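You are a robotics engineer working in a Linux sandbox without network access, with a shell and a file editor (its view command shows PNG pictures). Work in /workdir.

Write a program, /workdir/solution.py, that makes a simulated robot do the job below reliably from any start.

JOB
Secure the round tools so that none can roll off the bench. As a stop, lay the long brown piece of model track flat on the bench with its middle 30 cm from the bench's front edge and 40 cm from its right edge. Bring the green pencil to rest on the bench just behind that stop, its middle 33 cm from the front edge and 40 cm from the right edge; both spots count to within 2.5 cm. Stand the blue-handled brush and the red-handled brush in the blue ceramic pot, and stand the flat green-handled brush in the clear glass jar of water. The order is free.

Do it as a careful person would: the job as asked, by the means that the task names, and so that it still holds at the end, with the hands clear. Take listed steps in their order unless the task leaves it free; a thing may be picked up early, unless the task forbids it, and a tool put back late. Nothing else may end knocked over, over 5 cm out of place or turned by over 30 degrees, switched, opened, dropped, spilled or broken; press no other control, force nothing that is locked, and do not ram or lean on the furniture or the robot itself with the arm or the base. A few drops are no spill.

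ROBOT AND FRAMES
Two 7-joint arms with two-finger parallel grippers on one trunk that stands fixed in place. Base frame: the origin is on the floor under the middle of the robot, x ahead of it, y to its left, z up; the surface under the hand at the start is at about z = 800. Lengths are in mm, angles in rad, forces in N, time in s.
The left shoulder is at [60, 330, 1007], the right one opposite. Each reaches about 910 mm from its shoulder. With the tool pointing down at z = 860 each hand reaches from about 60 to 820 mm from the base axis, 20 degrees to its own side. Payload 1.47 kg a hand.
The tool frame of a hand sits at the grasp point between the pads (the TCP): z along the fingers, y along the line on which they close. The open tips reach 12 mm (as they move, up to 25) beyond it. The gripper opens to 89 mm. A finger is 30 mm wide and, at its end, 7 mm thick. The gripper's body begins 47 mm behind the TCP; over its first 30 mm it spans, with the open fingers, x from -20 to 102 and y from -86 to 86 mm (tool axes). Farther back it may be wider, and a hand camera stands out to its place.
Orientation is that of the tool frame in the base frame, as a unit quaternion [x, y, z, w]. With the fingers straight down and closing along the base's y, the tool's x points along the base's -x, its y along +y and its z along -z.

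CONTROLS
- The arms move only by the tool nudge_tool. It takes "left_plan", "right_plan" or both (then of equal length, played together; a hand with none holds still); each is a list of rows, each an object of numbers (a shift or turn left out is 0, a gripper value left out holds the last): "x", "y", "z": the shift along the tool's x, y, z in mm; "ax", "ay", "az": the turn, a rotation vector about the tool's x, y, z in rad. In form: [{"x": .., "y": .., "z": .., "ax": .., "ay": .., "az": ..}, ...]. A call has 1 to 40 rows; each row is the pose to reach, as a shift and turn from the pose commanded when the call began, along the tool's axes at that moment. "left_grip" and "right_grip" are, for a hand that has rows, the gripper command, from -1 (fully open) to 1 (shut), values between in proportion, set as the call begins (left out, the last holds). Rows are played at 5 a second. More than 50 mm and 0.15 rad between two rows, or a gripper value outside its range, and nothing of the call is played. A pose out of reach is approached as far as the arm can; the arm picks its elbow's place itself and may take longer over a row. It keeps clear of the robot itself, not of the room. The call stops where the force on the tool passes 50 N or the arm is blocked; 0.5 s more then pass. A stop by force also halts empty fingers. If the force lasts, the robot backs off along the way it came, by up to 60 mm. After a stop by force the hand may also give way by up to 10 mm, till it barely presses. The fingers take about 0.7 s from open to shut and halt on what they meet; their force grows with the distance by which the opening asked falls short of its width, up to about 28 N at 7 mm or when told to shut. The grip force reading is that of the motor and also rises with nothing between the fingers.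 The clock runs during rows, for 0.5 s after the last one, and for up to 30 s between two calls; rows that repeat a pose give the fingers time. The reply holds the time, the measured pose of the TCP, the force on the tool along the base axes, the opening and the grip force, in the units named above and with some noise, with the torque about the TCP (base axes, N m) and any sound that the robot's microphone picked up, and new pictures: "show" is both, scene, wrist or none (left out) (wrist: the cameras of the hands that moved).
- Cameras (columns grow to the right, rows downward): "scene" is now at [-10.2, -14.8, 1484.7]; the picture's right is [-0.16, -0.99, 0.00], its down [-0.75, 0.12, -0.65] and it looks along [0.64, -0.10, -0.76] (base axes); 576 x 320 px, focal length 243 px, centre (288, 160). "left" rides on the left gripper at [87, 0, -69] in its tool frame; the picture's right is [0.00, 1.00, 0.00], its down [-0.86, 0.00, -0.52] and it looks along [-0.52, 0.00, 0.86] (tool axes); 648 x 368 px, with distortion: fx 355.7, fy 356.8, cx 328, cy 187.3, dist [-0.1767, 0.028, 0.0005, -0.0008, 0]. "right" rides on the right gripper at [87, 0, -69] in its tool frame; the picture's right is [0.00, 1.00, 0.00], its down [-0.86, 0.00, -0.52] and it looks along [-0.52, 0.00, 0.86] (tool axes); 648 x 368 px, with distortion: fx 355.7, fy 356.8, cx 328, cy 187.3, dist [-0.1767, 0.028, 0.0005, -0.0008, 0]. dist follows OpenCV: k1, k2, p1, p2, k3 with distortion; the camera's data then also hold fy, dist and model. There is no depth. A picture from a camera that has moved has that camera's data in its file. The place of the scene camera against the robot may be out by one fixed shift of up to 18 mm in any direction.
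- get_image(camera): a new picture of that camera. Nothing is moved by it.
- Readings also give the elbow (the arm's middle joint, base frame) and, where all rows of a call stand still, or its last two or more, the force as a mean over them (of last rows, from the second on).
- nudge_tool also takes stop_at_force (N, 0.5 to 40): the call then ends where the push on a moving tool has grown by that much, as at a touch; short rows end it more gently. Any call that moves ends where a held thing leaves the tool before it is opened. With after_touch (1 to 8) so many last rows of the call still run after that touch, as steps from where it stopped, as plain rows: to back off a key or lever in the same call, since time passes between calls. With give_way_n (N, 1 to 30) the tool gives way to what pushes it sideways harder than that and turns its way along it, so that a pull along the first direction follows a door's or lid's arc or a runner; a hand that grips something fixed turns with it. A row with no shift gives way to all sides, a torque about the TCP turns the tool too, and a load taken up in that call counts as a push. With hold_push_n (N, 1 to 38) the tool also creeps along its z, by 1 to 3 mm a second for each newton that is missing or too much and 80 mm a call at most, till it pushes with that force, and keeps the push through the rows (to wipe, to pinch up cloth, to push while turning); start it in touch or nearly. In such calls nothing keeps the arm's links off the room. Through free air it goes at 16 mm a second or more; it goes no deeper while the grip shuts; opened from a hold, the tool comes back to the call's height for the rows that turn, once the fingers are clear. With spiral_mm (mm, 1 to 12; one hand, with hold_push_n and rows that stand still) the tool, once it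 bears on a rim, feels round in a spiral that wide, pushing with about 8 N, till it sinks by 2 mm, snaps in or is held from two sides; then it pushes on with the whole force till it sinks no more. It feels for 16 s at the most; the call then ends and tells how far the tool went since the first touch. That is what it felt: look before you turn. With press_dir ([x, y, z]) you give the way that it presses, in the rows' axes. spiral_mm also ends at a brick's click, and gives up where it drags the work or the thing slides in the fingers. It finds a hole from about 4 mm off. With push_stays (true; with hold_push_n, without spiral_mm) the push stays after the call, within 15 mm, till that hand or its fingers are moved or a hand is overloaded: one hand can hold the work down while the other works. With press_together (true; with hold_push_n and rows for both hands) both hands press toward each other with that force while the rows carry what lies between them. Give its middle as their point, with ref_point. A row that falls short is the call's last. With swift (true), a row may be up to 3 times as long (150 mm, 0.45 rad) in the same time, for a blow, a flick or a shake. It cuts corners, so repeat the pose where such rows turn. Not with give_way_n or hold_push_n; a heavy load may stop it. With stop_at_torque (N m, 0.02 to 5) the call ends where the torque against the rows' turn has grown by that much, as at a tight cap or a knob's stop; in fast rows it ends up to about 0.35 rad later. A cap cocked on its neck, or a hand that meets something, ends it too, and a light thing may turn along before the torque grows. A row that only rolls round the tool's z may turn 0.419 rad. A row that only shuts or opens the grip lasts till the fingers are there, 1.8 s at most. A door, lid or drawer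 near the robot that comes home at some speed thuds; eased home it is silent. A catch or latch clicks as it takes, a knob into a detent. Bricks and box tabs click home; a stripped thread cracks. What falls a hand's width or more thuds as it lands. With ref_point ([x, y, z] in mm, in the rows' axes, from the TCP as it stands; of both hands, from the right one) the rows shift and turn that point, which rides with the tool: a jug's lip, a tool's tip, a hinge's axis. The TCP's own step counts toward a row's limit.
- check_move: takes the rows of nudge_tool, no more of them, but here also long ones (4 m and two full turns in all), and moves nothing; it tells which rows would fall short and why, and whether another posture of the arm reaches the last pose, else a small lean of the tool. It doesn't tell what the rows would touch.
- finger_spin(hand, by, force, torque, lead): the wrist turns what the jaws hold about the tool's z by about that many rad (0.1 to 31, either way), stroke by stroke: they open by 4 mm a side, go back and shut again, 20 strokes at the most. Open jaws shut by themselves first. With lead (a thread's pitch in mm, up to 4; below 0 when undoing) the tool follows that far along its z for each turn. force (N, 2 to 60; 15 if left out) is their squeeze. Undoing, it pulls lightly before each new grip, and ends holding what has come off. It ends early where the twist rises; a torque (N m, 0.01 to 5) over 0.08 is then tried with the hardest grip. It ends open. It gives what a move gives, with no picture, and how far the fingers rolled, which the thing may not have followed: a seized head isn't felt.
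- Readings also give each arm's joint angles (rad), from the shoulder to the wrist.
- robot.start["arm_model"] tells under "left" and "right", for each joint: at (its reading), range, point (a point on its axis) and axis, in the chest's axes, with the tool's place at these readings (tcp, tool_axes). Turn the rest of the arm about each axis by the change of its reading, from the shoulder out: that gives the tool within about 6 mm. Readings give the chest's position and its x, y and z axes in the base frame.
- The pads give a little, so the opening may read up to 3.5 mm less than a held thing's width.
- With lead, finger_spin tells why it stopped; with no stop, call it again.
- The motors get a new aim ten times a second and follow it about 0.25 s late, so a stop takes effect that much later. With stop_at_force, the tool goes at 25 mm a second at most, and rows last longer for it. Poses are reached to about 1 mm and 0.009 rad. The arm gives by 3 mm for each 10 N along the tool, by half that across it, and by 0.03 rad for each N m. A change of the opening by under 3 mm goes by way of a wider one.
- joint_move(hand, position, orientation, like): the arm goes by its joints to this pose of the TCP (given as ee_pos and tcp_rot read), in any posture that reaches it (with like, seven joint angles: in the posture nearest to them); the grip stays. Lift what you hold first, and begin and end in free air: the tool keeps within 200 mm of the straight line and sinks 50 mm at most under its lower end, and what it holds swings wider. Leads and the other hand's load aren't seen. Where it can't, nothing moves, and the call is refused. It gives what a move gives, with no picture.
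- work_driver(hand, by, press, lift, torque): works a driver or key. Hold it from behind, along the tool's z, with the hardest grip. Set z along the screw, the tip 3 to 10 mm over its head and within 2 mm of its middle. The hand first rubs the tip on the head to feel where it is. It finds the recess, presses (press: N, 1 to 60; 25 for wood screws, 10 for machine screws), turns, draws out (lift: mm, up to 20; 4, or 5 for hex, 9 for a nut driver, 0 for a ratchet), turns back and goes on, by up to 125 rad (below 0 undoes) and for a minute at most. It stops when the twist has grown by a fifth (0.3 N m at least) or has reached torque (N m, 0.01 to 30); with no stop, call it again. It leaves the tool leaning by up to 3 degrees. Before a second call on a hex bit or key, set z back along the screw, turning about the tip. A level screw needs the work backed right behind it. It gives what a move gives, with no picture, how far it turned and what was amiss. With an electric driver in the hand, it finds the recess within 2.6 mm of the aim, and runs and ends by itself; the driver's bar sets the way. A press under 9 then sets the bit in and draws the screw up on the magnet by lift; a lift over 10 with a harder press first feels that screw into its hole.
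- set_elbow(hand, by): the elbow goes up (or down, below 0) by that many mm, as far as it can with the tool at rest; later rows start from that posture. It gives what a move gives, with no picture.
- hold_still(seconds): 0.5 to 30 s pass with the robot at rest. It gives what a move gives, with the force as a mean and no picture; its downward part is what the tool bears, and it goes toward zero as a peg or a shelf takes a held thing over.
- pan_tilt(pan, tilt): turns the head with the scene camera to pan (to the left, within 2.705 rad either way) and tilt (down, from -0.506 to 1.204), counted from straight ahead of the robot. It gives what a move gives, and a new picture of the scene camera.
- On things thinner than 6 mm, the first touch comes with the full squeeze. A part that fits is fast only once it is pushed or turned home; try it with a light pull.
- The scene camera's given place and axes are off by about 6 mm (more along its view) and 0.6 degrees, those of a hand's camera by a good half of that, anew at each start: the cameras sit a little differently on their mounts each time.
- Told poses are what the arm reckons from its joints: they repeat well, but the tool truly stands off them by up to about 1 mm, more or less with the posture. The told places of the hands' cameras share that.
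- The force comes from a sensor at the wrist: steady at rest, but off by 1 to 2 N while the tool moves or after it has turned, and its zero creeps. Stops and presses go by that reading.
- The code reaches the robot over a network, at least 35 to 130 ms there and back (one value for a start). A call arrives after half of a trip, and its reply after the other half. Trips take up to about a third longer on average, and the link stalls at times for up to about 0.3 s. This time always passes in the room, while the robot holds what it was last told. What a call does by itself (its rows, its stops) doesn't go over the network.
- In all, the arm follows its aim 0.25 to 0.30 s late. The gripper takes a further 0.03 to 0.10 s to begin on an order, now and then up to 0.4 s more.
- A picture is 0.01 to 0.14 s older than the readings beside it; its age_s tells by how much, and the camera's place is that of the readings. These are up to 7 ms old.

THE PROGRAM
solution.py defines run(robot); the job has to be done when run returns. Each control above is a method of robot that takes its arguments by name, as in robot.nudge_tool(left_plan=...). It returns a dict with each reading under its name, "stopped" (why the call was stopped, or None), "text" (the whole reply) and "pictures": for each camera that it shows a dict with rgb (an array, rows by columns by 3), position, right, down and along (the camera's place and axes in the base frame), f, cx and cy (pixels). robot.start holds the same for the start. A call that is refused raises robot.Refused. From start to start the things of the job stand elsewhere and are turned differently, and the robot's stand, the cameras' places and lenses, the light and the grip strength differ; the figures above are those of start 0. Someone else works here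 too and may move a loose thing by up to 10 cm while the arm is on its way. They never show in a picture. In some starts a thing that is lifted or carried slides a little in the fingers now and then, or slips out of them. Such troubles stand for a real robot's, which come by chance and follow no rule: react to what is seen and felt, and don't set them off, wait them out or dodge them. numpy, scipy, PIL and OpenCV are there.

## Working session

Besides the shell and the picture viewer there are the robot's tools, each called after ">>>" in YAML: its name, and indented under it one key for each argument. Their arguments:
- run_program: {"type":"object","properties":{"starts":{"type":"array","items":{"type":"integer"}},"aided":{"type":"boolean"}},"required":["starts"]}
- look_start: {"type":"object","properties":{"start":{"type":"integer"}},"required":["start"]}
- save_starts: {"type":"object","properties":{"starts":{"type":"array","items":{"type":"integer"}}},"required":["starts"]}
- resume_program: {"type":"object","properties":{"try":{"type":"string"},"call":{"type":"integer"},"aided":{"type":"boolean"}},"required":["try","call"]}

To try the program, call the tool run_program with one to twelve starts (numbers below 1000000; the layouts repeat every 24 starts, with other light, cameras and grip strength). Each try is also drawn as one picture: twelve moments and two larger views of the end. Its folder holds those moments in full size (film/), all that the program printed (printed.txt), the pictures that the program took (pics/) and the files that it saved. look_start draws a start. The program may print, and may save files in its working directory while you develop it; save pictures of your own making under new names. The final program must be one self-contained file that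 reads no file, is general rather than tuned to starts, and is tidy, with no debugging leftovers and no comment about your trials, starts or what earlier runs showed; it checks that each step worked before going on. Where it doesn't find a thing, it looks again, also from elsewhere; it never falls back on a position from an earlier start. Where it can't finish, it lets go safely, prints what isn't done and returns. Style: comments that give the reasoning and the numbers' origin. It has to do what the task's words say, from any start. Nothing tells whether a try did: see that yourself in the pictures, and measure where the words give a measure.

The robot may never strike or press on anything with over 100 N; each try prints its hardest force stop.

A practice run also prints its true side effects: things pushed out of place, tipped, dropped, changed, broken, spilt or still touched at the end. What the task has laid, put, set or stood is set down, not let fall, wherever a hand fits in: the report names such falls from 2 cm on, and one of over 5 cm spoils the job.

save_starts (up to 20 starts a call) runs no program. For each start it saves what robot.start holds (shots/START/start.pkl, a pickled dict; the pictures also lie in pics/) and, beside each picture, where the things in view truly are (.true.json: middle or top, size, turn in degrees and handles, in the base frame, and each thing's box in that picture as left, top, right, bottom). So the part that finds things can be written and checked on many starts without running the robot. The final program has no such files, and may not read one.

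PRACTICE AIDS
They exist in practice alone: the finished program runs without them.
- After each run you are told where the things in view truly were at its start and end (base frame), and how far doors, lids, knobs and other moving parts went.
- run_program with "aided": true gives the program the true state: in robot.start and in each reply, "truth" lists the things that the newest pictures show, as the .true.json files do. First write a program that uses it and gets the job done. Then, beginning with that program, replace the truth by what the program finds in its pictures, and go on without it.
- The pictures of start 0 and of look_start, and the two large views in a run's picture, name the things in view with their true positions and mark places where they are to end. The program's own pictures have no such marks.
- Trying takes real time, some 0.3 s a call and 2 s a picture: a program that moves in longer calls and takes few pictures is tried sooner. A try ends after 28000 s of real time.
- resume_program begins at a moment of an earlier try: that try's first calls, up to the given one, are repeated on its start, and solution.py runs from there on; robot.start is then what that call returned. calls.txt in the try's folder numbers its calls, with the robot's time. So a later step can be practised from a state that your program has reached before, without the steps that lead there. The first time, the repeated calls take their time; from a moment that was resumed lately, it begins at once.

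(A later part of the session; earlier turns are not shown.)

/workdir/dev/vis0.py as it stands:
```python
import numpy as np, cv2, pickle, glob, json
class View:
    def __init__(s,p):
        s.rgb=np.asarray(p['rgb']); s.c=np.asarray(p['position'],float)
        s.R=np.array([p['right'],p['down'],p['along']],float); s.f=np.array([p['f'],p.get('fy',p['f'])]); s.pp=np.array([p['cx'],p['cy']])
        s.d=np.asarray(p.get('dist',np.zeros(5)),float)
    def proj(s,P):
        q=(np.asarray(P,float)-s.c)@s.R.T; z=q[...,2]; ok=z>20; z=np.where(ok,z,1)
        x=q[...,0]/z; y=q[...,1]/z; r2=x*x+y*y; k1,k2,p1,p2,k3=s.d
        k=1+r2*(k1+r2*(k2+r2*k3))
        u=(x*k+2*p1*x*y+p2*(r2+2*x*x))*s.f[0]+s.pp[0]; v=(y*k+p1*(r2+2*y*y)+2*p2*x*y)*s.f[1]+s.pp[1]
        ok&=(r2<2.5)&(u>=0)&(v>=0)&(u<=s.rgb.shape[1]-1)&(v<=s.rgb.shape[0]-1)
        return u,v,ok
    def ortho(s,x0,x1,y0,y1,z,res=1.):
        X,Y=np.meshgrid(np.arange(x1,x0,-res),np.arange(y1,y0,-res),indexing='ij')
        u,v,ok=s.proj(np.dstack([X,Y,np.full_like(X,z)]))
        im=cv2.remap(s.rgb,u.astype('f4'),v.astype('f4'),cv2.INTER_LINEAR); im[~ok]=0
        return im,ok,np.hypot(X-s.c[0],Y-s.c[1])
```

>>> run_program:
  starts: [24,25,26,27,28,29,30,31,32,33,34,35]
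  aided: true

```text
start 24: the program ran to its end; ended at 15 s after 6 calls; force stops 0; side effects: none; picture: runs/006_start24/film.png
truly, at the start (base frame, mm): long model track middle [367.0, -349.0, 802.0], turned -90.0 degrees; hobby bench middle [668.0, 547.0, 400.0], turned -90.0 degrees; pencil middle [292.0, -112.0, 804.0], turned -90.0 degrees; round paintbrush middle [223.0, -232.0, 804.0], turned 68.0 degrees; stick pot middle [339.0, 364.0, 833.0], turned 9.0 degrees; stubby paintbrush middle [700.0, -105.0, 812.0], turned -90.0 degrees; flat paintbrush middle [517.0, 258.0, 806.0], turned -128.0 degrees; rinse jar middle [693.0, 41.0, 842.0], turned 81.0 degrees; shaker cup middle [550.0, -370.0, 865.0], slid to -0.0 (shut 0.0, open 4.0); paint shaker middle [550.0, -370.0, 828.0], turned -90.0 degrees
truly, at the end (base frame, mm): long model track middle [367.0, -349.0, 802.0], turned -90.0 degrees; hobby bench middle [668.0, 547.0, 400.0], turned -90.0 degrees; pencil middle [292.0, -112.0, 804.0], turned -90.0 degrees; round paintbrush middle [223.0, -232.0, 804.0], turned 68.0 degrees; stick pot middle [339.0, 364.0, 833.0], turned 9.0 degrees; stubby paintbrush middle [700.0, -105.0, 812.0], turned -90.0 degrees; flat paintbrush middle [517.0, 258.0, 806.0], turned -128.0 degrees; rinse jar middle [693.0, 41.0, 842.0], turned 81.0 degrees
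truly, parts that move: shaker cup slides from 0 (shut) to 4 (open) mm: -0 at the start, -0 to -0 on the way, -0 at the end
[[300.1, 130.4, 1080.0], [299.8, -329.5, 1079.5], [0.986, -0.347, -0.36, 2.025, 0.094, 1.717, -2.48], [0.906, -0.764, -0.681, 2.173, -0.185, 1.841, -2.293], None]
[[519.8, 128.9, 1079.3], [520.1, -330.6, 1080.8], [0.815, 0.241, -0.517, 1.429, 0.168, 1.648, -2.796], [1.147, 0.173, -1.293, 1.623, 0.209, 1.614, -2.848], None]
[[520.4, 400.3, 1081.1], [520.9, -61.3, 1079.9], [0.511, 0.103, -0.742, 1.6, 0.12, 1.604, -2.78], [1.169, 0.483, -0.981, 1.253, 0.435, 1.744, -2.875], None]
[[301.5, 400.1, 1080.1], [300.7, -59.7, 1080.2], [0.478, -0.648, -0.613, 2.15, -0.127, 1.81, -2.407], [1.649, -0.288, -0.822, 1.902, 0.056, 1.665, -2.272], None]
[[197.6, 651.1, 1148.6], [200.6, -649.7, 1150.9], [0.021, -0.646, -0.752, 1.871, -0.429, 1.761, -1.943], [0.635, -1.086, -0.771, 1.803, -0.803, 2.112, -1.52], None]

start 25: the program ran to its end; ended at 15 s after 6 calls; force stops 0; side effects: none; picture: runs/006_start25/film.png
truly, at the start (base frame, mm): long model track middle [355.0, -200.0, 802.0], turned -90.0 degrees; hobby bench middle [668.0, 547.0, 400.0], turned -90.0 degrees; pencil middle [596.0, 48.0, 804.0], turned -90.0 degrees; round paintbrush middle [421.0, 9.0, 804.0], turned -81.0 degrees; stick pot middle [420.0, 232.0, 833.0], turned -167.0 degrees; stubby paintbrush middle [700.0, -105.0, 812.0], turned -90.0 degrees; flat paintbrush middle [634.0, 214.0, 806.0], turned 178.0 degrees; rinse jar middle [685.0, 116.0, 842.0], turned 124.0 degrees; shaker cup middle [550.0, -370.0, 865.0], slid to -0.0 (shut 0.0, open 4.0); paint shaker middle [550.0, -370.0, 828.0], turned -90.0 degrees
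truly, at the end (base frame, mm): long model track middle [355.0, -200.0, 802.0], turned -90.0 degrees; hobby bench middle [668.0, 547.0, 400.0], turned -90.0 degrees; pencil middle [596.0, 48.0, 804.0], turned -90.0 degrees; round paintbrush middle [421.0, 9.0, 804.0], turned -81.0 degrees; stick pot middle [420.0, 232.0, 833.0], turned -167.0 degrees; stubby paintbrush middle [700.0, -105.0, 812.0], turned -90.0 degrees; flat paintbrush middle [634.0, 214.0, 806.0], turned 178.0 degrees; rinse jar middle [685.0, 116.0, 842.0], turned 124.0 degrees
truly, parts that move: shaker cup slides from 0 (shut) to 4 (open) mm: -0 at the start, -0 to -0 on the way, -0 at the end
[[299.9, 130.0, 1080.0], [300.6, -329.7, 1079.7], [0.829, -0.325, -0.234, 2.018, 0.127, 1.728, -2.524], [0.735, -0.679, -0.59, 2.176, -0.122, 1.82, -2.402], None]
[[519.3, 129.7, 1081.5], [518.3, -330.8, 1081.1], [0.681, 0.218, -0.354, 1.435, 0.133, 1.639, -2.772], [0.82, 0.08, -0.899, 1.63, 0.119, 1.6, -2.78], None]
[[521.3, 400.0, 1079.1], [521.4, -60.0, 1077.9], [0.36, 0.094, -0.576, 1.604, 0.106, 1.599, -2.766], [0.965, 0.4, -0.646, 1.253, 0.286, 1.705, -2.777], None]
[[301.0, 400.2, 1081.8], [301.4, -59.7, 1080.1], [0.346, -0.6, -0.532, 2.147, -0.082, 1.806, -2.478], [1.292, -0.216, -0.532, 1.901, 0.134, 1.672, -2.358], None]
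[[198.6, 649.8, 1148.9], [202.2, -649.9, 1150.5], [-0.087, -0.599, -0.7, 1.885, -0.379, 1.728, -1.998], [0.438, -0.922, -0.813, 1.829, -0.675, 1.96, -1.665], None]

start 26: the program ran to its end; ended at 14 s after 6 calls; force stops 0; side effects: none; picture: runs/006_start26/film.png
truly, at the start (base frame, mm): long model track middle [445.0, -144.0, 802.0], turned -90.0 degrees; hobby bench middle [718.0, 548.0, 400.0], turned -90.0 degrees; pencil middle [251.0, -88.0, 804.0], turned -90.0 degrees; round paintbrush middle [363.0, 22.0, 804.0], turned -34.0 degrees; stick pot middle [282.0, 337.0, 833.0], turned -60.0 degrees; stubby paintbrush middle [750.0, -104.0, 812.0], turned -90.0 degrees; flat paintbrush middle [711.0, 193.0, 806.0], turned -8.0 degrees; rinse jar middle [606.0, 98.0, 842.0], turned -67.0 degrees
truly, at the end (base frame, mm): long model track middle [445.0, -144.0, 802.0], turned -90.0 degrees; hobby bench middle [718.0, 548.0, 400.0], turned -90.0 degrees; pencil middle [251.0, -88.0, 804.0], turned -90.0 degrees; round paintbrush middle [363.0, 22.0, 804.0], turned -34.0 degrees; stick pot middle [282.0, 337.0, 833.0], turned -60.0 degrees; stubby paintbrush middle [750.0, -104.0, 812.0], turned -90.0 degrees; flat paintbrush middle [711.0, 193.0, 806.0], turned -8.0 degrees; rinse jar middle [606.0, 98.0, 842.0], turned -67.0 degrees
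truly, parts that move: shaker cup slides from 0 (shut) to 4 (open) mm: -0 at the start, -0 to -0 on the way, -0 at the end
[[300.1, 130.1, 1080.2], [300.0, -329.9, 1079.9], [1.384, -0.428, -0.665, 2.021, -0.01, 1.716, -2.347], [0.663, -0.658, -0.543, 2.18, -0.101, 1.815, -2.44], None]
[[519.8, 130.6, 1080.9], [520.8, -329.1, 1079.0], [1.162, 0.332, -0.983, 1.421, 0.309, 1.681, -2.902], [0.731, 0.087, -0.805, 1.623, 0.119, 1.602, -2.779], None]
[[519.5, 399.5, 1079.4], [519.9, -60.9, 1080.4], [0.918, 0.19, -1.225, 1.602, 0.225, 1.621, -2.866], [0.934, 0.38, -0.597, 1.262, 0.265, 1.698, -2.765], None]
[[301.5, 399.0, 1078.4], [301.0, -60.3, 1079.7], [0.702, -0.768, -0.733, 2.15, -0.213, 1.834, -2.255], [1.14, -0.197, -0.4, 1.897, 0.159, 1.682, -2.396], None]
[[199.7, 650.7, 1150.7], [197.6, -649.2, 1149.2], [0.222, -0.768, -0.801, 1.854, -0.543, 1.838, -1.819], [0.375, -0.894, -0.806, 1.847, -0.646, 1.929, -1.703], None]

start 27: the program ran to its end; ended at 14 s after 6 calls; force stops 0; side effects: none; picture: runs/006_start27/film.png
truly, at the start (base frame, mm): long model track middle [360.0, -383.0, 802.0], turned -90.0 degrees; hobby bench middle [668.0, 547.0, 400.0], turned -90.0 degrees; pencil middle [303.0, -139.0, 804.0], turned -90.0 degrees; round paintbrush middle [458.0, -291.0, 804.0], turned 106.0 degrees; stick pot middle [354.0, 404.0, 833.0], turned -37.0 degrees; stubby paintbrush middle [700.0, -105.0, 812.0], turned -90.0 degrees; flat paintbrush middle [533.0, 259.0, 806.0], turned 26.0 degrees; rinse jar middle [582.0, 114.0, 842.0], turned -23.0 degrees; shaker cup middle [550.0, -370.0, 865.0], slid to -0.0 (shut 0.0, open 4.0); paint shaker middle [550.0, -370.0, 828.0], turned -90.0 degrees; brush rest middle [700.0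, -150.0, 810.0], turned -90.0 degrees; stirring stick middle [710.0, -250.0, 801.0], turned 0.0 degrees; craft stick middle [710.0, -300.0, 801.0], turned -2.0 degrees; craft stick middle [714.0, -323.0, 801.0], turned 2.0 degrees; craft stick middle [718.0, -346.0, 801.0], turned 1.0 degrees; craft stick middle [710.0, -369.0, 801.0], turned -1.0 degrees
truly, at the end (base frame, mm): long model track middle [360.0, -383.0, 802.0], turned -90.0 degrees; hobby bench middle [668.0, 547.0, 400.0], turned -90.0 degrees; pencil middle [303.0, -139.0, 804.0], turned -90.0 degrees; round paintbrush middle [458.0, -291.0, 804.0], turned 106.0 degrees; stick pot middle [354.0, 404.0, 833.0], turned -37.0 degrees; stubby paintbrush middle [700.0, -105.0, 812.0], turned -90.0 degrees; flat paintbrush middle [533.0, 259.0, 806.0], turned 26.0 degrees; rinse jar middle [582.0, 114.0, 842.0], turned -23.0 degrees
truly, parts that move: shaker cup slides from 0 (shut) to 4 (open) mm: -0 at the start, -0 to -0 on the way, -0 at the end; booth light switch turns from -24 (shut) to 24 (open) degrees: 24 at the start, 24 to 24 on the way, 24 at the end
[[299.9, 130.3, 1079.8], [298.9, -329.6, 1079.2], [0.759, -0.326, -0.176, 2.025, 0.14, 1.724, -2.541], [1.134, -0.92, -0.766, 2.166, -0.288, 1.892, -2.11], None]
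[[519.3, 129.3, 1080.3], [521.0, -330.9, 1080.1], [0.641, 0.222, -0.305, 1.429, 0.119, 1.644, -2.761], [1.848, -0.497, -1.525, 1.6, -0.389, 1.677, -2.353], None]
[[520.1, 399.5, 1080.3], [521.1, -61.0, 1079.2], [0.323, 0.091, -0.538, 1.6, 0.105, 1.604, -2.765], [2.829, -0.66, -1.826, 1.237, -0.527, 1.784, -2.262], None]
[[302.2, 400.7, 1078.7], [300.0, -60.3, 1080.4], [0.284, -0.579, -0.497, 2.154, -0.061, 1.794, -2.515], [2.087, -0.553, -1.073, 1.906, -0.168, 1.677, -2.026], None]
[[199.0, 650.0, 1151.0], [201.2, -649.5, 1151.9], [-0.147, -0.572, -0.67, 1.883, -0.353, 1.714, -2.028], [0.819, -1.227, -0.7, 1.772, -0.909, 2.271, -1.386], None]

start 28: the program ran to its end; ended at 14 s after 6 calls; force stops 0; side effects: none; picture: runs/006_start28/film.png
truly, at the start (base frame, mm): long model track middle [406.0, -154.0, 802.0], turned -90.0 degrees; hobby bench middle [668.0, 547.0, 400.0], turned -90.0 degrees; pencil middle [263.0, 36.0, 804.0], turned -90.0 degrees; round paintbrush middle [271.0, -294.0, 804.0], turned 1.0 degrees; stick pot middle [409.0, 144.0, 833.0], turned 3.0 degrees; stubby paintbrush middle [700.0, -105.0, 812.0], turned -90.0 degrees; flat paintbrush middle [658.0, 355.0, 806.0], turned -4.0 degrees; rinse jar middle [704.0, 90.0, 842.0], turned -7.0 degrees; shaker cup middle [550.0, -370.0, 865.0], slid to -0.0 (shut 0.0, open 4.0); paint shaker middle [550.0, -370.0, 828.0], turned -90.0 degrees; mixing cup middle [665.0, 305.0, 823.0], turned -90.0 degrees
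truly, at the end (base frame, mm): long model track middle [406.0, -154.0, 802.0], turned -90.0 degrees; hobby bench middle [668.0, 547.0, 400.0], turned -90.0 degrees; pencil middle [263.0, 36.0, 804.0], turned -90.0 degrees; round paintbrush middle [271.0, -294.0, 804.0], turned 1.0 degrees; stick pot middle [409.0, 144.0, 833.0], turned 3.0 degrees; stubby paintbrush middle [700.0, -105.0, 812.0], turned -90.0 degrees; flat paintbrush middle [658.0, 355.0, 806.0], turned -4.0 degrees; rinse jar middle [704.0, 90.0, 842.0], turned -7.0 degrees
truly, parts that move: shaker cup slides from 0 (shut) to 4 (open) mm: -0 at the start, -0 to -0 on the way, -0 at the end
[[299.9, 130.4, 1080.3], [299.4, -330.9, 1080.2], [0.904, -0.337, -0.293, 2.021, 0.11, 1.723, -2.499], [0.771, -0.703, -0.613, 2.176, -0.134, 1.827, -2.379], None]
[[519.8, 128.2, 1080.1], [520.2, -327.6, 1080.4], [0.74, 0.234, -0.424, 1.424, 0.148, 1.649, -2.787], [0.878, 0.099, -0.956, 1.623, 0.127, 1.604, -2.784], None]
[[519.2, 400.1, 1077.7], [520.1, -61.0, 1079.5], [0.426, 0.087, -0.646, 1.618, 0.112, 1.592, -2.768], [1.011, 0.401, -0.707, 1.265, 0.305, 1.705, -2.798], None]
[[300.6, 400.2, 1081.9], [299.8, -58.8, 1080.6], [0.408, -0.62, -0.572, 2.145, -0.099, 1.813, -2.443], [1.318, -0.218, -0.552, 1.901, 0.134, 1.674, -2.353], None]
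[[200.0, 649.9, 1149.5], [200.6, -650.2, 1151.1], [-0.035, -0.625, -0.721, 1.881, -0.403, 1.738, -1.969], [0.482, -0.965, -0.808, 1.82, -0.703, 1.993, -1.634], None]

start 29: the program ran to its end; ended at 14 s after 6 calls; force stops 0; side effects: none; picture: runs/006_start29/film.png
truly, at the start (base frame, mm): long model track middle [356.0, -309.0, 802.0], turned -90.0 degrees; hobby bench middle [668.0, 497.0, 400.0], turned -90.0 degrees; pencil middle [262.0, -36.0, 804.0], turned -90.0 degrees; round paintbrush middle [285.0, -313.0, 804.0], turned -74.0 degrees; stick pot middle [256.0, 351.0, 833.0], turned -65.0 degrees; stubby paintbrush middle [700.0, -155.0, 812.0], turned -90.0 degrees; flat paintbrush middle [541.0, 126.0, 806.0], turned 177.0 degrees; rinse jar middle [682.0, 33.0, 842.0], turned -47.0 degrees; shaker cup middle [550.0, -420.0, 865.0], slid to -0.0 (shut 0.0, open 4.0); paint shaker middle [550.0, -420.0, 828.0], turned -90.0 degrees; brush rest middle [700.0, -200.0, 810.0], turned -90.0 degrees
truly, at the end (base frame, mm): long model track middle [356.0, -309.0, 802.0], turned -90.0 degrees; hobby bench middle [668.0, 497.0, 400.0], turned -90.0 degrees; pencil middle [262.0, -36.0, 804.0], turned -90.0 degrees; round paintbrush middle [285.0, -313.0, 804.0], turned -74.0 degrees; stick pot middle [256.0, 351.0, 833.0], turned -65.0 degrees; stubby paintbrush middle [700.0, -155.0, 812.0], turned -90.0 degrees; flat paintbrush middle [541.0, 126.0, 806.0], turned 177.0 degrees; rinse jar middle [682.0, 33.0, 842.0], turned -47.0 degrees
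truly, parts that move: shaker cup slides from 0 (shut) to 4 (open) mm: -0 at the start, -0 to -0 on the way, -0 at the end
[[299.9, 130.5, 1079.8], [299.9, -329.7, 1079.8], [0.522, -0.318, 0.019, 2.018, 0.185, 1.74, -2.597], [1.058, -0.86, -0.744, 2.168, -0.253, 1.871, -2.176], None]
[[520.1, 128.7, 1081.4], [519.9, -330.2, 1079.7], [0.435, 0.213, -0.061, 1.428, 0.07, 1.637, -2.728], [1.831, -0.379, -1.6, 1.616, -0.283, 1.637, -2.442], None]
[[520.5, 399.6, 1080.0], [521.1, -61.0, 1079.8], [0.12, 0.08, -0.321, 1.606, 0.087, 1.597, -2.749], [2.838, -0.637, -1.862, 1.237, -0.494, 1.772, -2.281], None]
[[300.4, 400.3, 1079.6], [300.0, -59.6, 1079.6], [0.052, -0.524, -0.337, 2.15, 0.003, 1.801, -2.62], [2.021, -0.483, -1.051, 1.904, -0.115, 1.67, -2.082], None]
[[200.6, 650.9, 1149.6], [201.8, -649.2, 1148.8], [-0.346, -0.492, -0.569, 1.887, -0.253, 1.677, -2.128], [0.771, -1.203, -0.721, 1.789, -0.885, 2.222, -1.419], None]

start 30: the program ran to its end; ended at 14 s after 6 calls; force stops 0; side effects: none; picture: runs/006_start30/film.png
truly, at the start (base frame, mm): long model track middle [357.0, -101.0, 802.0], turned -90.0 degrees; hobby bench middle [668.0, 547.0, 400.0], turned -90.0 degrees; pencil middle [273.0, -6.0, 804.0], turned -90.0 degrees; round paintbrush middle [246.0, -184.0, 804.0], turned -93.0 degrees; stick pot middle [318.0, 306.0, 833.0], turned -23.0 degrees; stubby paintbrush middle [700.0, -105.0, 812.0], turned -90.0 degrees; flat paintbrush middle [690.0, 235.0, 806.0], turned 13.0 degrees; rinse jar middle [736.0, 99.0, 842.0], turned -56.0 degrees; shaker cup middle [550.0, -370.0, 865.0], slid to -0.0 (shut 0.0, open 4.0)
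truly, at the end (base frame, mm): long model track middle [357.0, -101.0, 802.0], turned -90.0 degrees; hobby bench middle [668.0, 547.0, 400.0], turned -90.0 degrees; pencil middle [273.0, -6.0, 804.0], turned -90.0 degrees; round paintbrush middle [246.0, -184.0, 804.0], turned -93.0 degrees; stick pot middle [318.0, 306.0, 833.0], turned -23.0 degrees; stubby paintbrush middle [700.0, -105.0, 812.0], turned -90.0 degrees; flat paintbrush middle [690.0, 235.0, 806.0], turned 13.0 degrees; rinse jar middle [736.0, 99.0, 842.0], turned -56.0 degrees
truly, parts that move: shaker cup slides from 0 (shut) to 4 (open) mm: -0 at the start, -0 to -0 on the way, -0 at the end
[[299.8, 129.4, 1079.7], [300.0, -330.2, 1079.7], [1.026, -0.346, -0.391, 2.021, 0.087, 1.721, -2.47], [0.859, -0.74, -0.654, 2.175, -0.171, 1.836, -2.321], None]
[[519.7, 129.9, 1080.6], [519.6, -330.5, 1080.1], [0.841, 0.239, -0.552, 1.433, 0.178, 1.646, -2.806], [1.059, 0.134, -1.178, 1.627, 0.173, 1.609, -2.826], None]
[[520.3, 399.1, 1080.4], [520.8, -59.8, 1079.9], [0.543, 0.103, -0.771, 1.604, 0.124, 1.602, -2.78], [1.105, 0.454, -0.871, 1.246, 0.389, 1.735, -2.841], None]
[[299.7, 402.3, 1080.6], [301.3, -59.6, 1079.4], [0.503, -0.663, -0.634, 2.149, -0.138, 1.819, -2.393], [1.529, -0.251, -0.728, 1.899, 0.084, 1.669, -2.313], None]
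[[200.1, 649.8, 1151.0], [197.1, -650.3, 1148.7], [0.045, -0.661, -0.752, 1.869, -0.442, 1.768, -1.923], [0.578, -1.052, -0.785, 1.815, -0.771, 2.073, -1.555], None]

start 31: the program ran to its end; ended at 15 s after 6 calls; force stops 0; side effects: none; picture: runs/006_start31/film.png
truly, at the start (base frame, mm): long model track middle [374.0, -129.0, 802.0], turned -90.0 degrees; hobby bench middle [668.0, 547.0, 400.0], turned -90.0 degrees; pencil middle [435.0, -132.0, 804.0], turned -90.0 degrees; round paintbrush middle [605.0, -21.0, 804.0], turned 116.0 degrees; stick pot middle [221.0, 46.0, 833.0], turned -54.0 degrees; stubby paintbrush middle [700.0, -105.0, 812.0], turned -90.0 degrees; flat paintbrush middle [501.0, 216.0, 806.0], turned 126.0 degrees; rinse jar middle [713.0, 104.0, 842.0], turned -81.0 degrees; shaker cup middle [550.0, -370.0, 865.0], slid to -0.0 (shut 0.0, open 4.0); paint shaker middle [550.0, -370.0, 828.0], turned -90.0 degrees
truly, at the end (base frame, mm): long model track middle [374.0, -129.0, 802.0], turned -90.0 degrees; hobby bench middle [668.0, 547.0, 400.0], turned -90.0 degrees; pencil middle [435.0, -132.0, 804.0], turned -90.0 degrees; round paintbrush middle [605.0, -21.0, 804.0], turned 116.0 degrees; stick pot middle [221.0, 46.0, 833.0], turned -54.0 degrees; stubby paintbrush middle [700.0, -105.0, 812.0], turned -90.0 degrees; flat paintbrush middle [501.0, 216.0, 806.0], turned 126.0 degrees; rinse jar middle [713.0, 104.0, 842.0], turned -81.0 degrees
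truly, parts that move: shaker cup slides from 0 (shut) to 4 (open) mm: -0 at the start, -0 to -0 on the way, -0 at the end
[[300.1, 130.1, 1079.6], [300.0, -329.6, 1079.6], [0.859, -0.332, -0.26, 2.023, 0.124, 1.723, -2.517], [0.949, -0.785, -0.7, 2.169, -0.202, 1.852, -2.26], None]
[[520.1, 129.8, 1080.1], [520.1, -331.4, 1081.0], [0.716, 0.229, -0.396, 1.428, 0.136, 1.644, -2.782], [1.204, 0.209, -1.381, 1.623, 0.248, 1.62, -2.883], None]
[[519.2, 397.8, 1079.9], [519.3, -60.3, 1080.1], [0.415, 0.087, -0.63, 1.611, 0.108, 1.6, -2.759], [1.18, 0.503, -1.009, 1.241, 0.461, 1.765, -2.887], None]
[[301.0, 401.8, 1079.7], [301.3, -60.1, 1078.6], [0.372, -0.609, -0.553, 2.15, -0.093, 1.805, -2.473], [1.756, -0.319, -0.906, 1.902, 0.023, 1.665, -2.241], None]
[[197.9, 650.0, 1148.8], [200.9, -649.6, 1151.1], [-0.07, -0.607, -0.712, 1.881, -0.384, 1.735, -1.988], [0.668, -1.122, -0.756, 1.803, -0.827, 2.136, -1.491], None]

start 32: the program ran to its end; ended at 14 s after 6 calls; force stops 0; side effects: none; picture: runs/006_start32/film.png
truly, at the start (base frame, mm): long model track middle [351.0, -336.0, 802.0], turned -90.0 degrees; hobby bench middle [668.0, 597.0, 400.0], turned -90.0 degrees; pencil middle [332.0, -13.0, 804.0], turned -90.0 degrees; round paintbrush middle [325.0, -183.0, 804.0], turned -25.0 degrees; stick pot middle [339.0, 295.0, 833.0], turned 150.0 degrees; stubby paintbrush middle [700.0, -55.0, 812.0], turned -90.0 degrees; flat paintbrush middle [494.0, 272.0, 806.0], turned 77.0 degrees; rinse jar middle [703.0, 110.0, 842.0], turned 145.0 degrees; shaker cup middle [550.0, -320.0, 865.0], slid to -0.0 (shut 0.0, open 4.0); paint shaker middle [550.0, -320.0, 828.0], turned -90.0 degrees
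truly, at the end (base frame, mm): long model track middle [351.0, -336.0, 802.0], turned -90.0 degrees; hobby bench middle [668.0, 597.0, 400.0], turned -90.0 degrees; pencil middle [332.0, -13.0, 804.0], turned -90.0 degrees; round paintbrush middle [325.0, -183.0, 804.0], turned -25.0 degrees; stick pot middle [339.0, 295.0, 833.0], turned 150.0 degrees; stubby paintbrush middle [700.0, -55.0, 812.0], turned -90.0 degrees; flat paintbrush middle [494.0, 272.0, 806.0], turned 77.0 degrees; rinse jar middle [703.0, 110.0, 842.0], turned 145.0 degrees
truly, parts that move: shaker cup slides from 0 (shut) to 4 (open) mm: -0 at the start, -0 to -0 on the way, -0 at the end
[[299.8, 129.7, 1080.9], [299.4, -329.6, 1080.2], [0.946, -0.337, -0.326, 2.018, 0.105, 1.724, -2.491], [0.817, -0.721, -0.632, 2.175, -0.152, 1.831, -2.349], None]
[[520.1, 131.1, 1078.9], [520.8, -330.7, 1079.5], [0.773, 0.229, -0.469, 1.44, 0.157, 1.637, -2.794], [0.944, 0.112, -1.044, 1.625, 0.148, 1.6, -2.801], None]
[[518.6, 399.7, 1080.9], [520.2, -60.0, 1079.7], [0.464, 0.091, -0.684, 1.607, 0.108, 1.602, -2.765], [1.089, 0.438, -0.831, 1.255, 0.356, 1.723, -2.824], None]
[[301.4, 400.2, 1081.0], [300.4, -60.9, 1080.6], [0.44, -0.632, -0.593, 2.147, -0.11, 1.81, -2.429], [1.452, -0.243, -0.668, 1.901, 0.105, 1.674, -2.335], None]
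[[201.0, 650.7, 1149.9], [197.9, -649.2, 1149.8], [-0.003, -0.627, -0.74, 1.871, -0.412, 1.749, -1.963], [0.517, -1.004, -0.794, 1.826, -0.735, 2.028, -1.593], None]

start 33: the program ran to its end; ended at 15 s after 6 calls; force stops 0; side effects: none; picture: runs/006_start33/film.png
truly, at the start (base frame, mm): long model track middle [392.0, -382.0, 802.0], turned -90.0 degrees; hobby bench middle [668.0, 547.0, 400.0], turned -90.0 degrees; pencil middle [473.0, -79.0, 804.0], turned -90.0 degrees; round paintbrush middle [224.0, -231.0, 804.0], turned 82.0 degrees; stick pot middle [354.0, 354.0, 833.0], turned 58.0 degrees; stubby paintbrush middle [700.0, -105.0, 812.0], turned -90.0 degrees; flat paintbrush middle [564.0, 164.0, 806.0], turned 3.0 degrees; rinse jar middle [572.0, 87.0, 842.0], turned -81.0 degrees; shaker cup middle [550.0, -370.0, 865.0], slid to -0.0 (shut 0.0, open 4.0)
truly, at the end (base frame, mm): long model track middle [392.0, -382.0, 802.0], turned -90.0 degrees; hobby bench middle [668.0, 547.0, 400.0], turned -90.0 degrees; pencil middle [473.0, -79.0, 804.0], turned -90.0 degrees; round paintbrush middle [224.0, -231.0, 804.0], turned 82.0 degrees; stick pot middle [354.0, 354.0, 833.0], turned 58.0 degrees; stubby paintbrush middle [700.0, -105.0, 812.0], turned -90.0 degrees; flat paintbrush middle [564.0, 164.0, 806.0], turned 3.0 degrees; rinse jar middle [572.0, 87.0, 842.0], turned -81.0 degrees
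truly, parts that move: shaker cup slides from 0 (shut) to 4 (open) mm: -0 at the start, -0 to -0 on the way, -0 at the end
[[299.8, 130.5, 1080.1], [299.8, -329.8, 1079.4], [0.817, -0.326, -0.225, 2.019, 0.133, 1.73, -2.525], [0.885, -0.752, -0.672, 2.173, -0.176, 1.84, -2.307], None]
[[519.1, 129.5, 1081.6], [519.2, -331.0, 1081.6], [0.677, 0.216, -0.347, 1.436, 0.126, 1.639, -2.772], [1.11, 0.141, -1.234, 1.627, 0.176, 1.609, -2.829], None]
[[521.0, 399.1, 1078.7], [522.1, -60.5, 1079.3], [0.37, 0.094, -0.586, 1.604, 0.108, 1.599, -2.766], [1.141, 0.485, -0.944, 1.237, 0.424, 1.749, -2.868], None]
[[300.9, 399.7, 1080.8], [300.1, -58.2, 1078.0], [0.337, -0.597, -0.525, 2.15, -0.079, 1.805, -2.478], [1.613, -0.278, -0.792, 1.909, 0.066, 1.655, -2.278], None]
[[198.6, 650.3, 1148.5], [200.2, -649.7, 1152.4], [-0.091, -0.592, -0.705, 1.88, -0.368, 1.728, -2.009], [0.611, -1.072, -0.775, 1.805, -0.787, 2.093, -1.532], None]

start 34: the program ran to its end; ended at 14 s after 6 calls; force stops 0; side effects: none; picture: runs/006_start34/film.png
truly, at the start (base frame, mm): long model track middle [399.0, -117.0, 802.0], turned -90.0 degrees; hobby bench middle [668.0, 597.0, 400.0], turned -90.0 degrees; pencil middle [240.0, -62.0, 804.0], turned -90.0 degrees; round paintbrush middle [462.0, -264.0, 804.0], turned 96.0 degrees; stick pot middle [310.0, 486.0, 833.0], turned -126.0 degrees; stubby paintbrush middle [700.0, -55.0, 812.0], turned -90.0 degrees; flat paintbrush middle [481.0, 292.0, 806.0], turned 85.0 degrees; rinse jar middle [673.0, 129.0, 842.0], turned 113.0 degrees; shaker cup middle [550.0, -320.0, 865.0], slid to -0.0 (shut 0.0, open 4.0); paint shaker middle [550.0, -320.0, 828.0], turned -90.0 degrees; brush rest middle [700.0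, -100.0, 810.0], turned -90.0 degrees
truly, at the end (base frame, mm): long model track middle [399.0, -117.0, 802.0], turned -90.0 degrees; hobby bench middle [668.0, 597.0, 400.0], turned -90.0 degrees; pencil middle [240.0, -62.0, 804.0], turned -90.0 degrees; round paintbrush middle [462.0, -264.0, 804.0], turned 96.0 degrees; stick pot middle [310.0, 486.0, 833.0], turned -126.0 degrees; stubby paintbrush middle [700.0, -55.0, 812.0], turned -90.0 degrees; flat paintbrush middle [481.0, 292.0, 806.0], turned 85.0 degrees; rinse jar middle [673.0, 129.0, 842.0], turned 113.0 degrees
truly, parts that move: shaker cup slides from 0 (shut) to 4 (open) mm: -0 at the start, -0 to -0 on the way, -0 at the end
[[300.1, 130.0, 1080.1], [299.4, -330.4, 1080.2], [1.286, -0.401, -0.593, 2.025, 0.019, 1.712, -2.384], [0.583, -0.628, -0.497, 2.178, -0.072, 1.815, -2.491], None]
[[519.0, 129.9, 1080.1], [520.1, -330.0, 1079.7], [1.089, 0.3, -0.874, 1.426, 0.271, 1.669, -2.873], [0.632, 0.075, -0.693, 1.627, 0.098, 1.597, -2.758], None]
[[521.9, 399.2, 1080.2], [521.0, -60.4, 1080.4], [0.845, 0.173, -1.129, 1.595, 0.195, 1.616, -2.836], [0.848, 0.363, -0.478, 1.262, 0.227, 1.689, -2.747], None]
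[[299.9, 400.8, 1079.2], [300.8, -59.4, 1080.1], [0.656, -0.745, -0.714, 2.149, -0.197, 1.833, -2.302], [1.021, -0.187, -0.297, 1.894, 0.178, 1.688, -2.402], None]
[[199.3, 649.9, 1150.2], [200.2, -650.3, 1150.1], [0.166, -0.733, -0.787, 1.862, -0.513, 1.815, -1.848], [0.304, -0.824, -0.813, 1.843, -0.592, 1.881, -1.758], None]

start 35: the program ran to its end; ended at 14 s after 6 calls; force stops 0; side effects: none; picture: runs/006_start35/film.png
truly, at the start (base frame, mm): long model track middle [414.0, -260.0, 802.0], turned -90.0 degrees; hobby bench middle [668.0, 547.0, 400.0], turned -90.0 degrees; pencil middle [586.0, 30.0, 804.0], turned -90.0 degrees; round paintbrush middle [396.0, -48.0, 804.0], turned -73.0 degrees; stick pot middle [404.0, 302.0, 833.0], turned 12.0 degrees; stubby paintbrush middle [700.0, -105.0, 812.0], turned -90.0 degrees; flat paintbrush middle [579.0, 287.0, 806.0], turned -106.0 degrees; rinse jar middle [717.0, 104.0, 842.0], turned 36.0 degrees; left-hand brick wing wall middle [545.0, 426.0, 806.0], turned -87.0 degrees; mixing cup middle [665.0, 305.0, 823.0], turned -90.0 degrees; shaker cup middle [550.0, -370.0, 865.0], slid to -0.0 (shut 0.0, open 4.0); right-hand brick wing wall middle [540.0, 495.0, 806.0], turned -93.0 degrees; paint shaker middle [550.0, -370.0, 828.0], turned -90.0 degrees; lid middle [785.0, 305.0, 887.0], turned -90.0 degrees
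truly, at the end (base frame, mm): long model track middle [414.0, -260.0, 802.0], turned -90.0 degrees; hobby bench middle [668.0, 547.0, 400.0], turned -90.0 degrees; pencil middle [586.0, 30.0, 804.0], turned -90.0 degrees; round paintbrush middle [396.0, -48.0, 804.0], turned -73.0 degrees; stick pot middle [404.0, 302.0, 833.0], turned 12.0 degrees; stubby paintbrush middle [700.0, -105.0, 812.0], turned -90.0 degrees; flat paintbrush middle [579.0, 287.0, 806.0], turned -106.0 degrees; rinse jar middle [717.0, 104.0, 842.0], turned 36.0 degrees
truly, parts that move: shaker cup slides from 0 (shut) to 4 (open) mm: -0 at the start, -0 to -0 on the way, -0 at the end
[[300.0, 129.8, 1080.0], [299.1, -329.5, 1080.2], [1.435, -0.445, -0.696, 2.023, -0.03, 1.714, -2.323], [0.93, -0.785, -0.688, 2.175, -0.199, 1.845, -2.267], None]
[[519.2, 130.2, 1079.7], [520.2, -331.8, 1080.4], [1.204, 0.354, -1.045, 1.424, 0.337, 1.686, -2.923], [1.161, 0.209, -1.335, 1.614, 0.239, 1.628, -2.876], None]
[[520.1, 400.4, 1080.8], [518.6, -59.9, 1079.7], [0.974, 0.227, -1.309, 1.599, 0.257, 1.628, -2.885], [1.201, 0.492, -1.021, 1.262, 0.454, 1.745, -2.89], None]
[[300.2, 399.6, 1079.4], [301.5, -59.0, 1079.7], [0.726, -0.782, -0.742, 2.145, -0.223, 1.847, -2.244], [1.717, -0.305, -0.876, 1.901, 0.035, 1.663, -2.246], None]
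[[198.8, 650.0, 1149.9], [200.6, -650.5, 1152.3], [0.239, -0.785, -0.805, 1.854, -0.552, 1.848, -1.803], [0.653, -1.096, -0.77, 1.791, -0.808, 2.126, -1.511], None]
```

```bash
cd /workdir/dev; cat >> vis0.py <<'E'
def load(s):
    R=pickle.load(open(glob.glob(f'/workdir/runs/*_start{s}/survey.pkl')[0],'rb'))
    tr={}
    for r in R:
        for t in r['truth']: tr[t['name']]=t
    pics=[(c,p) for r in R for c,p in r['pictures'].items()]
    return pics,tr
E
cat > t2.py <<'E'
from vis0 import *
rows=[]
for s in range(24,36):
    pics,tr=load(s)
    V=[View(p) for c,p in pics if c!='scene'][2:]
    tiles=[]
    for n in ['long model track','pencil','round paintbrush','stubby paintbrush','flat paintbrush']:
        t=tr[n]; c=np.array(t['centre']); y=np.radians(t['yaw']); tl=np.radians(t['tilt']); d=np.array([np.cos(y)*np.cos(tl),np.sin(y)*np.cos(tl),np.sin(tl)]); nn=np.array([-np.sin(y),np.cos(y),0])
        S,Tt=np.meshgrid(np.arange(-105,105,.75),np.arange(-15,15,.75))
        P=c+S[...,None]*d+Tt[...,None]*nn
        c_=[]
        for v in V:
            u,w,ok=v.proj(P); c_.append((-ok.mean()*1000+np.linalg.norm(v.c-c),cv2.remap(v.rgb,u.astype('f4'),w.astype('f4'),1)))
        c_.sort(key=lambda a:a[0]); tiles.append(np.vstack([c_[0][1],c_[1][1]]))
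    for n in ['stick pot','rinse jar']:
        c=np.array(tr[n]['centre']); v=min(V,key=lambda v:np.linalg.norm(v.c-c)+1000*(not v.proj(c)[2]))
        u,w,_=v.proj(c); tiles.append(cv2.resize(cv2.getRectSubPix(v.rgb,(110,110),(float(u),float(w))),(80,80)))
    rows.append(np.hstack(tiles))
cv2.imwrite('m.png',np.vstack(rows)[...,::-1])
E
python3 t2.py
```

```text
(no output)
```

View /workdir/dev/m.png

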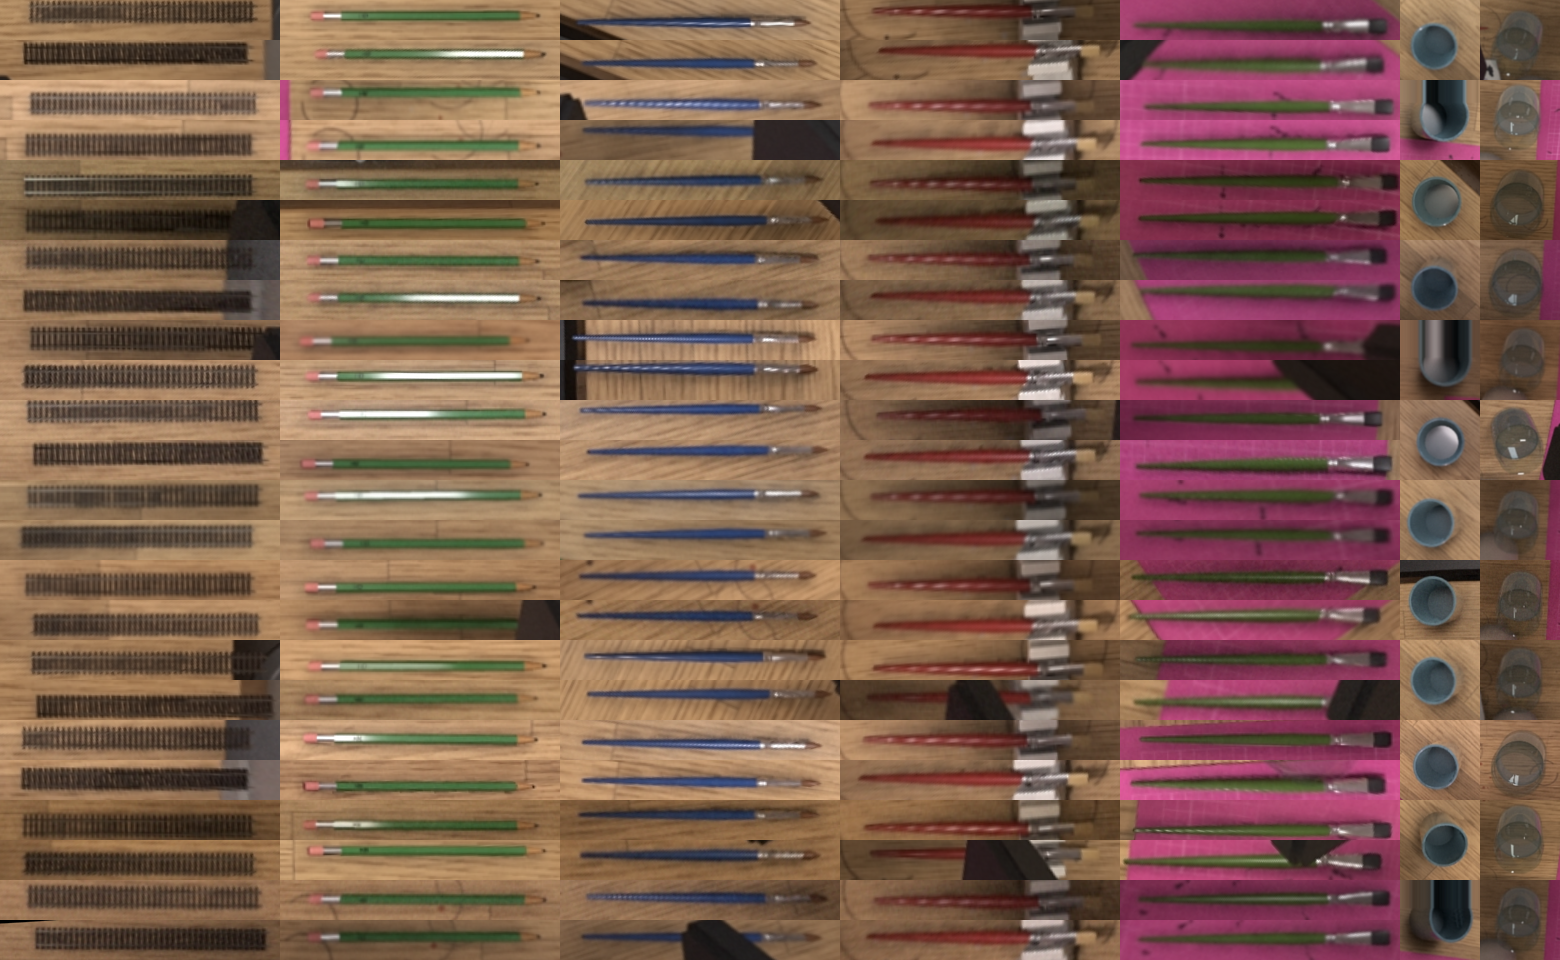

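```bash
cd /workdir/dev; cat > t3.py <<'E'
from vis0 import *
np.set_printoptions(precision=2,suppress=True,linewidth=200)
from collections import defaultdict
D=defaultdict(list); prof=defaultdict(list)
def chroma(c):
    l=np.log(np.asarray(c,float)+8); return np.stack([l[...,0]-l[...,1],l[...,2]-l[...,1],l.mean(-1)],-1)
for s in range(24,36):
    pics,tr=load(s)
    V=[View(p) for c,p in pics if c!='scene']
    for v in V:
        C=chroma(cv2.GaussianBlur(v.rgb,(0,0),.6)).astype('f4')
        m=(C[...,0]>.1)&(C[...,0]<.5)&(C[...,1]<-.15)&(C[...,1]>-.6)
        wood=np.median(C[m],0); D['woodabs'].append(wood)
        D['wood'].extend((C[m]-wood)[::300])
        mm=(C[...,0]>.6)&(C[...,1]>.2)
        if mm.sum()>3000: D['mat'].extend((C[mm]-wood)[::300])
        for n in ['long model track','pencil','round paintbrush','stubby paintbrush','flat paintbrush']:
            t=tr[n]; c=np.array(t['centre']); y=np.radians(t['yaw']); tl=np.radians(t['tilt']); d=np.array([np.cos(y)*np.cos(tl),np.sin(y)*np.cos(tl),np.sin(tl)]); nn=np.array([-np.sin(y),np.cos(y),0])
            S,Tt=np.meshgrid(np.arange(-105,105,1.),np.arange(-22,22.1,1.))
            u,w,ok=v.proj(c+S[...,None]*d+Tt[...,None]*nn)
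            if not ok.all() or ((w>240)&(abs(abs(u-328)-170)<70)).any(): continue
            st=cv2.remap(C,u.astype('f4'),w.astype('f4'),1)-wood
            mid=np.median(st[:,70:130],1); bg=np.median(mid,0); dev=np.linalg.norm((mid-bg)*[1,1,.5],axis=1)
            k=np.argmax(np.convolve(dev,np.ones(5 if 'track' not in n else 15),'same'))
            D[n].append(mid[k]); prof[n].append(st[k])
        c=np.array(tr['rinse jar']['centre']); u,w,ok=v.proj([c[0],c[1],845])
        if ok and w<240: D['water'].append(np.median(C[int(w)-8:int(w)+8,max(0,int(u)-8):int(u)+8].reshape(-1,3),0)-wood)
        c=np.array(tr['stick pot']['centre']); u,w,ok=v.proj([c[0],c[1],865])
        if ok and 15<w<240: D['pot'].append(np.median(C[int(w)-8:int(w)+8,max(0,int(u)-8):int(u)+8].reshape(-1,3),0)-wood)
        u,w,ok=v.proj([[400,tr['hobby bench']['centre'][1]-997-25,800],[300,tr['hobby bench']['centre'][1]-997-25,800]])
        if ok.all(): D['floor'].append(C[int(w[1]),int(u[1])]-wood)
for k,v in D.items():
    v=np.array(v); print(k,len(v),*[np.percentile(v[:,i],[0,5,50,95,100]) for i in range(3)])
for k,v in prof.items():
    v=np.median(v,0); L={'long model track':174,'pencil':172,'round paintbrush':180,'stubby paintbrush':170,'flat paintbrush':190}[k]
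    print(k); idx=np.arange(105-L//2-6,105+L//2+8,6); print(idx-105+L//2); print(v[idx].T)
E
python3 t3.py
```

```text
woodabs 120 [0.19 0.21 0.24 0.29 0.3 ] [-0.38 -0.37 -0.29 -0.25 -0.23] [4.51 4.6  4.8  5.04 5.16]
wood 58854 [-0.19 -0.04  0.    0.05  0.26] [-0.35 -0.04  0.    0.06  0.23] [-2.22 -0.55 -0.    0.21  0.42]
mat 13627 [0.31 0.49 0.62 0.68 0.78] [0.46 0.67 0.76 0.81 0.97] [-1.68 -0.54 -0.15  0.06  0.32]
long model track 29 [-0.05 -0.05 -0.03 -0.    0.  ] [0.06 0.06 0.09 0.12 0.12] [-0.97 -0.83 -0.6  -0.35 -0.33]
pencil 36 [-0.65 -0.64 -0.58 -0.23 -0.22] [-0.25 -0.24 -0.17  0.26  0.3 ] [-0.83 -0.66 -0.39  0.64  0.74]
flat paintbrush 32 [-0.42 -0.4  -0.36 -0.21  0.65] [-0.36 -0.32 -0.23  0.04  0.78] [-0.78 -0.77 -0.62 -0.34 -0.2 ]
floor 35 [-0.16 -0.15  0.01  0.05  0.08] [-0.03 -0.01  0.03  0.24  0.26] [-1.54 -0.93 -0.49 -0.29 -0.21]
pot 35 [-0.52 -0.51 -0.47 -0.36 -0.24] [0.31 0.35 0.39 0.41 0.42] [-1.48 -1.37 -1.07 -0.25  0.16]
round paintbrush 26 [-0.5  -0.5  -0.42 -0.3  -0.29] [0.51 0.53 0.68 0.73 0.73] [-0.72 -0.64 -0.51 -0.12 -0.06]
stubby paintbrush 14 [0.35 0.39 0.56 0.63 0.64] [0.06 0.09 0.17 0.2  0.21] [-0.91 -0.9  -0.65 -0.55 -0.55]
water 19 [nan nan nan nan nan] [nan nan nan nan nan] [nan nan nan nan nan]
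long model track
[ -6   0   6  12  18  24  30  36  42  48  54  60  66  72  78  84  90  96 102 108 114 120 126 132 138 144 150 156 162 168 174 180]
[[-0.01 -0.01 -0.02 -0.03 -0.04 -0.04 -0.03 -0.04 -0.04 -0.03 -0.04 -0.03 -0.03 -0.04 -0.03 -0.03 -0.03 -0.03 -0.03 -0.02 -0.03 -0.02 -0.03 -0.01 -0.02 -0.01 -0.03 -0.02 -0.02 -0.02  0.   -0.01]
 [ 0.01  0.02  0.1   0.1   0.11  0.1   0.1   0.1   0.1   0.1   0.09  0.1   0.09  0.1   0.09  0.09  0.08  0.08  0.08  0.08  0.08  0.08  0.09  0.08  0.09  0.08  0.08  0.09  0.08  0.08  0.03  0.01]
 [ 0.07 -0.04 -0.48 -0.54 -0.56 -0.56 -0.55 -0.56 -0.58 -0.58 -0.62 -0.56 -0.59 -0.6  -0.6  -0.59 -0.61 -0.56 -0.62 -0.61 -0.65 -0.65 -0.59 -0.65 -0.57 -0.63 -0.66 -0.66 -0.7  -0.6  -0.3  -0.01]]
pencil
[ -6   0   6  12  18  24  30  36  42  48  54  60  66  72  78  84  90  96 102 108 114 120 126 132 138 144 150 156 162 168 174]
[[-0.01  0.07  0.21 -0.1  -0.18 -0.23 -0.54 -0.55 -0.54 -0.55 -0.57 -0.58 -0.59 -0.6  -0.57 -0.57 -0.58 -0.58 -0.58 -0.6  -0.6  -0.61 -0.6  -0.6  -0.59 -0.56 -0.56 -0.54 -0.04  0.06  0.04]
 [ 0.01  0.07  0.23  0.24  0.26  0.21 -0.13 -0.15 -0.16 -0.15 -0.16 -0.18 -0.18 -0.18 -0.16 -0.16 -0.17 -0.16 -0.17 -0.18 -0.19 -0.19 -0.19 -0.19 -0.18 -0.17 -0.17 -0.16 -0.1  -0.08 -0.05]
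 [ 0.11  0.07  0.15  0.28  0.31  0.08 -0.32 -0.36 -0.45 -0.37 -0.37 -0.39 -0.39 -0.39 -0.37 -0.37 -0.39 -0.37 -0.38 -0.4  -0.41 -0.41 -0.41 -0.4  -0.39 -0.39 -0.39 -0.37 -0.15 -0.07 -0.14]]
flat paintbrush
[ -6   0   6  12  18  24  30  36  42  48  54  60  66  72  78  84  90  96 102 108 114 120 126 132 138 144 150 156 162 168 174 180 186 192]
[[ 0.6   0.54  0.22  0.03 -0.03 -0.1  -0.15 -0.2  -0.25 -0.27 -0.29 -0.32 -0.32 -0.32 -0.34 -0.34 -0.37 -0.38 -0.38 -0.39 -0.39 -0.39 -0.38 -0.38 -0.35 -0.23 -0.1  -0.1  -0.1  -0.1  -0.11 -0.11
  -0.1   0.25]
 [ 0.74  0.69  0.33  0.15  0.1   0.04 -0.01 -0.06 -0.06 -0.11 -0.14 -0.17 -0.18 -0.18 -0.19 -0.21 -0.22 -0.25 -0.27 -0.28 -0.28 -0.28 -0.27 -0.26 -0.22  0.02  0.28  0.3   0.29  0.28  0.28  0.3
   0.31  0.5 ]
 [-0.11 -0.19 -0.44 -0.5  -0.53 -0.59 -0.6  -0.6  -0.6  -0.64 -0.64 -0.61 -0.6  -0.62 -0.61 -0.61 -0.62 -0.61 -0.62 -0.64 -0.64 -0.62 -0.63 -0.64 -0.58 -0.36 -0.09 -0.06 -0.11 -0.12 -0.17 -0.69
  -0.79 -0.43]]
round paintbrush
[ -6   0   6  12  18  24  30  36  42  48  54  60  66  72  78  84  90  96 102 108 114 120 126 132 138 144 150 156 162 168 174 180 186]
[[-0.01 -0.03 -0.13 -0.19 -0.2  -0.24 -0.28 -0.31 -0.31 -0.34 -0.35 -0.36 -0.37 -0.39 -0.39 -0.42 -0.46 -0.47 -0.48 -0.48 -0.48 -0.46 -0.45 -0.2  -0.14 -0.13 -0.11 -0.09 -0.09  0.07  0.1   0.01
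  -0.  ]
 [ 0.01  0.16  0.41  0.46  0.48  0.52  0.55  0.61  0.59  0.61  0.63  0.62  0.63  0.64  0.67  0.68  0.7   0.72  0.71  0.72  0.71  0.72  0.71  0.4   0.25  0.24  0.23  0.22  0.21  0.05  0.01 -0.01
   0.  ]
 [-0.01 -0.22 -0.46 -0.51 -0.51 -0.56 -0.55 -0.55 -0.52 -0.54 -0.52 -0.5  -0.5  -0.49 -0.5  -0.51 -0.52 -0.52 -0.5  -0.52 -0.52 -0.53 -0.53 -0.27 -0.04 -0.04 -0.16 -0.22 -0.22 -0.41 -0.49 -0.11
   0.01]]
stubby paintbrush
[ -6   0   6  12  18  24  30  36  42  48  54  60  66  72  78  84  90  96 102 108 114 120 126 132 138 144 150 156 162 168 174]
[[ 0.01  0.02  0.18  0.32  0.35  0.42  0.46  0.44  0.48  0.49  0.53  0.54  0.54  0.55  0.54  0.59  0.6   0.56  0.57  0.54  0.51  0.33 -0.11 -0.15 -0.17 -0.17 -0.16 -0.12 -0.05 -0.02  0.  ]
 [-0.01  0.    0.01  0.04  0.04  0.06  0.08  0.1   0.12  0.13  0.14  0.13  0.14  0.16  0.17  0.17  0.18  0.18  0.19  0.17  0.23  0.24  0.26  0.27  0.27  0.27  0.25  0.19 -0.01 -0.03 -0.02]
 [-0.11 -0.18 -0.41 -0.59 -0.65 -0.64 -0.69 -0.66 -0.67 -0.67 -0.67 -0.66 -0.66 -0.66 -0.65 -0.65 -0.62 -0.58 -0.68 -0.7  -0.56 -0.44 -0.1  -0.11  0.05  0.12  0.08  0.08  0.1  -0.11 -0.29]]
numpy/_core/fromnumeric.py:3860: RuntimeWarning: Mean of empty slice.
  return _methods._mean(a, axis=axis, dtype=dtype,
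numpy/_core/_methods.py:136: RuntimeWarning: invalid value encountered in divide
  ret = um.true_divide(
```

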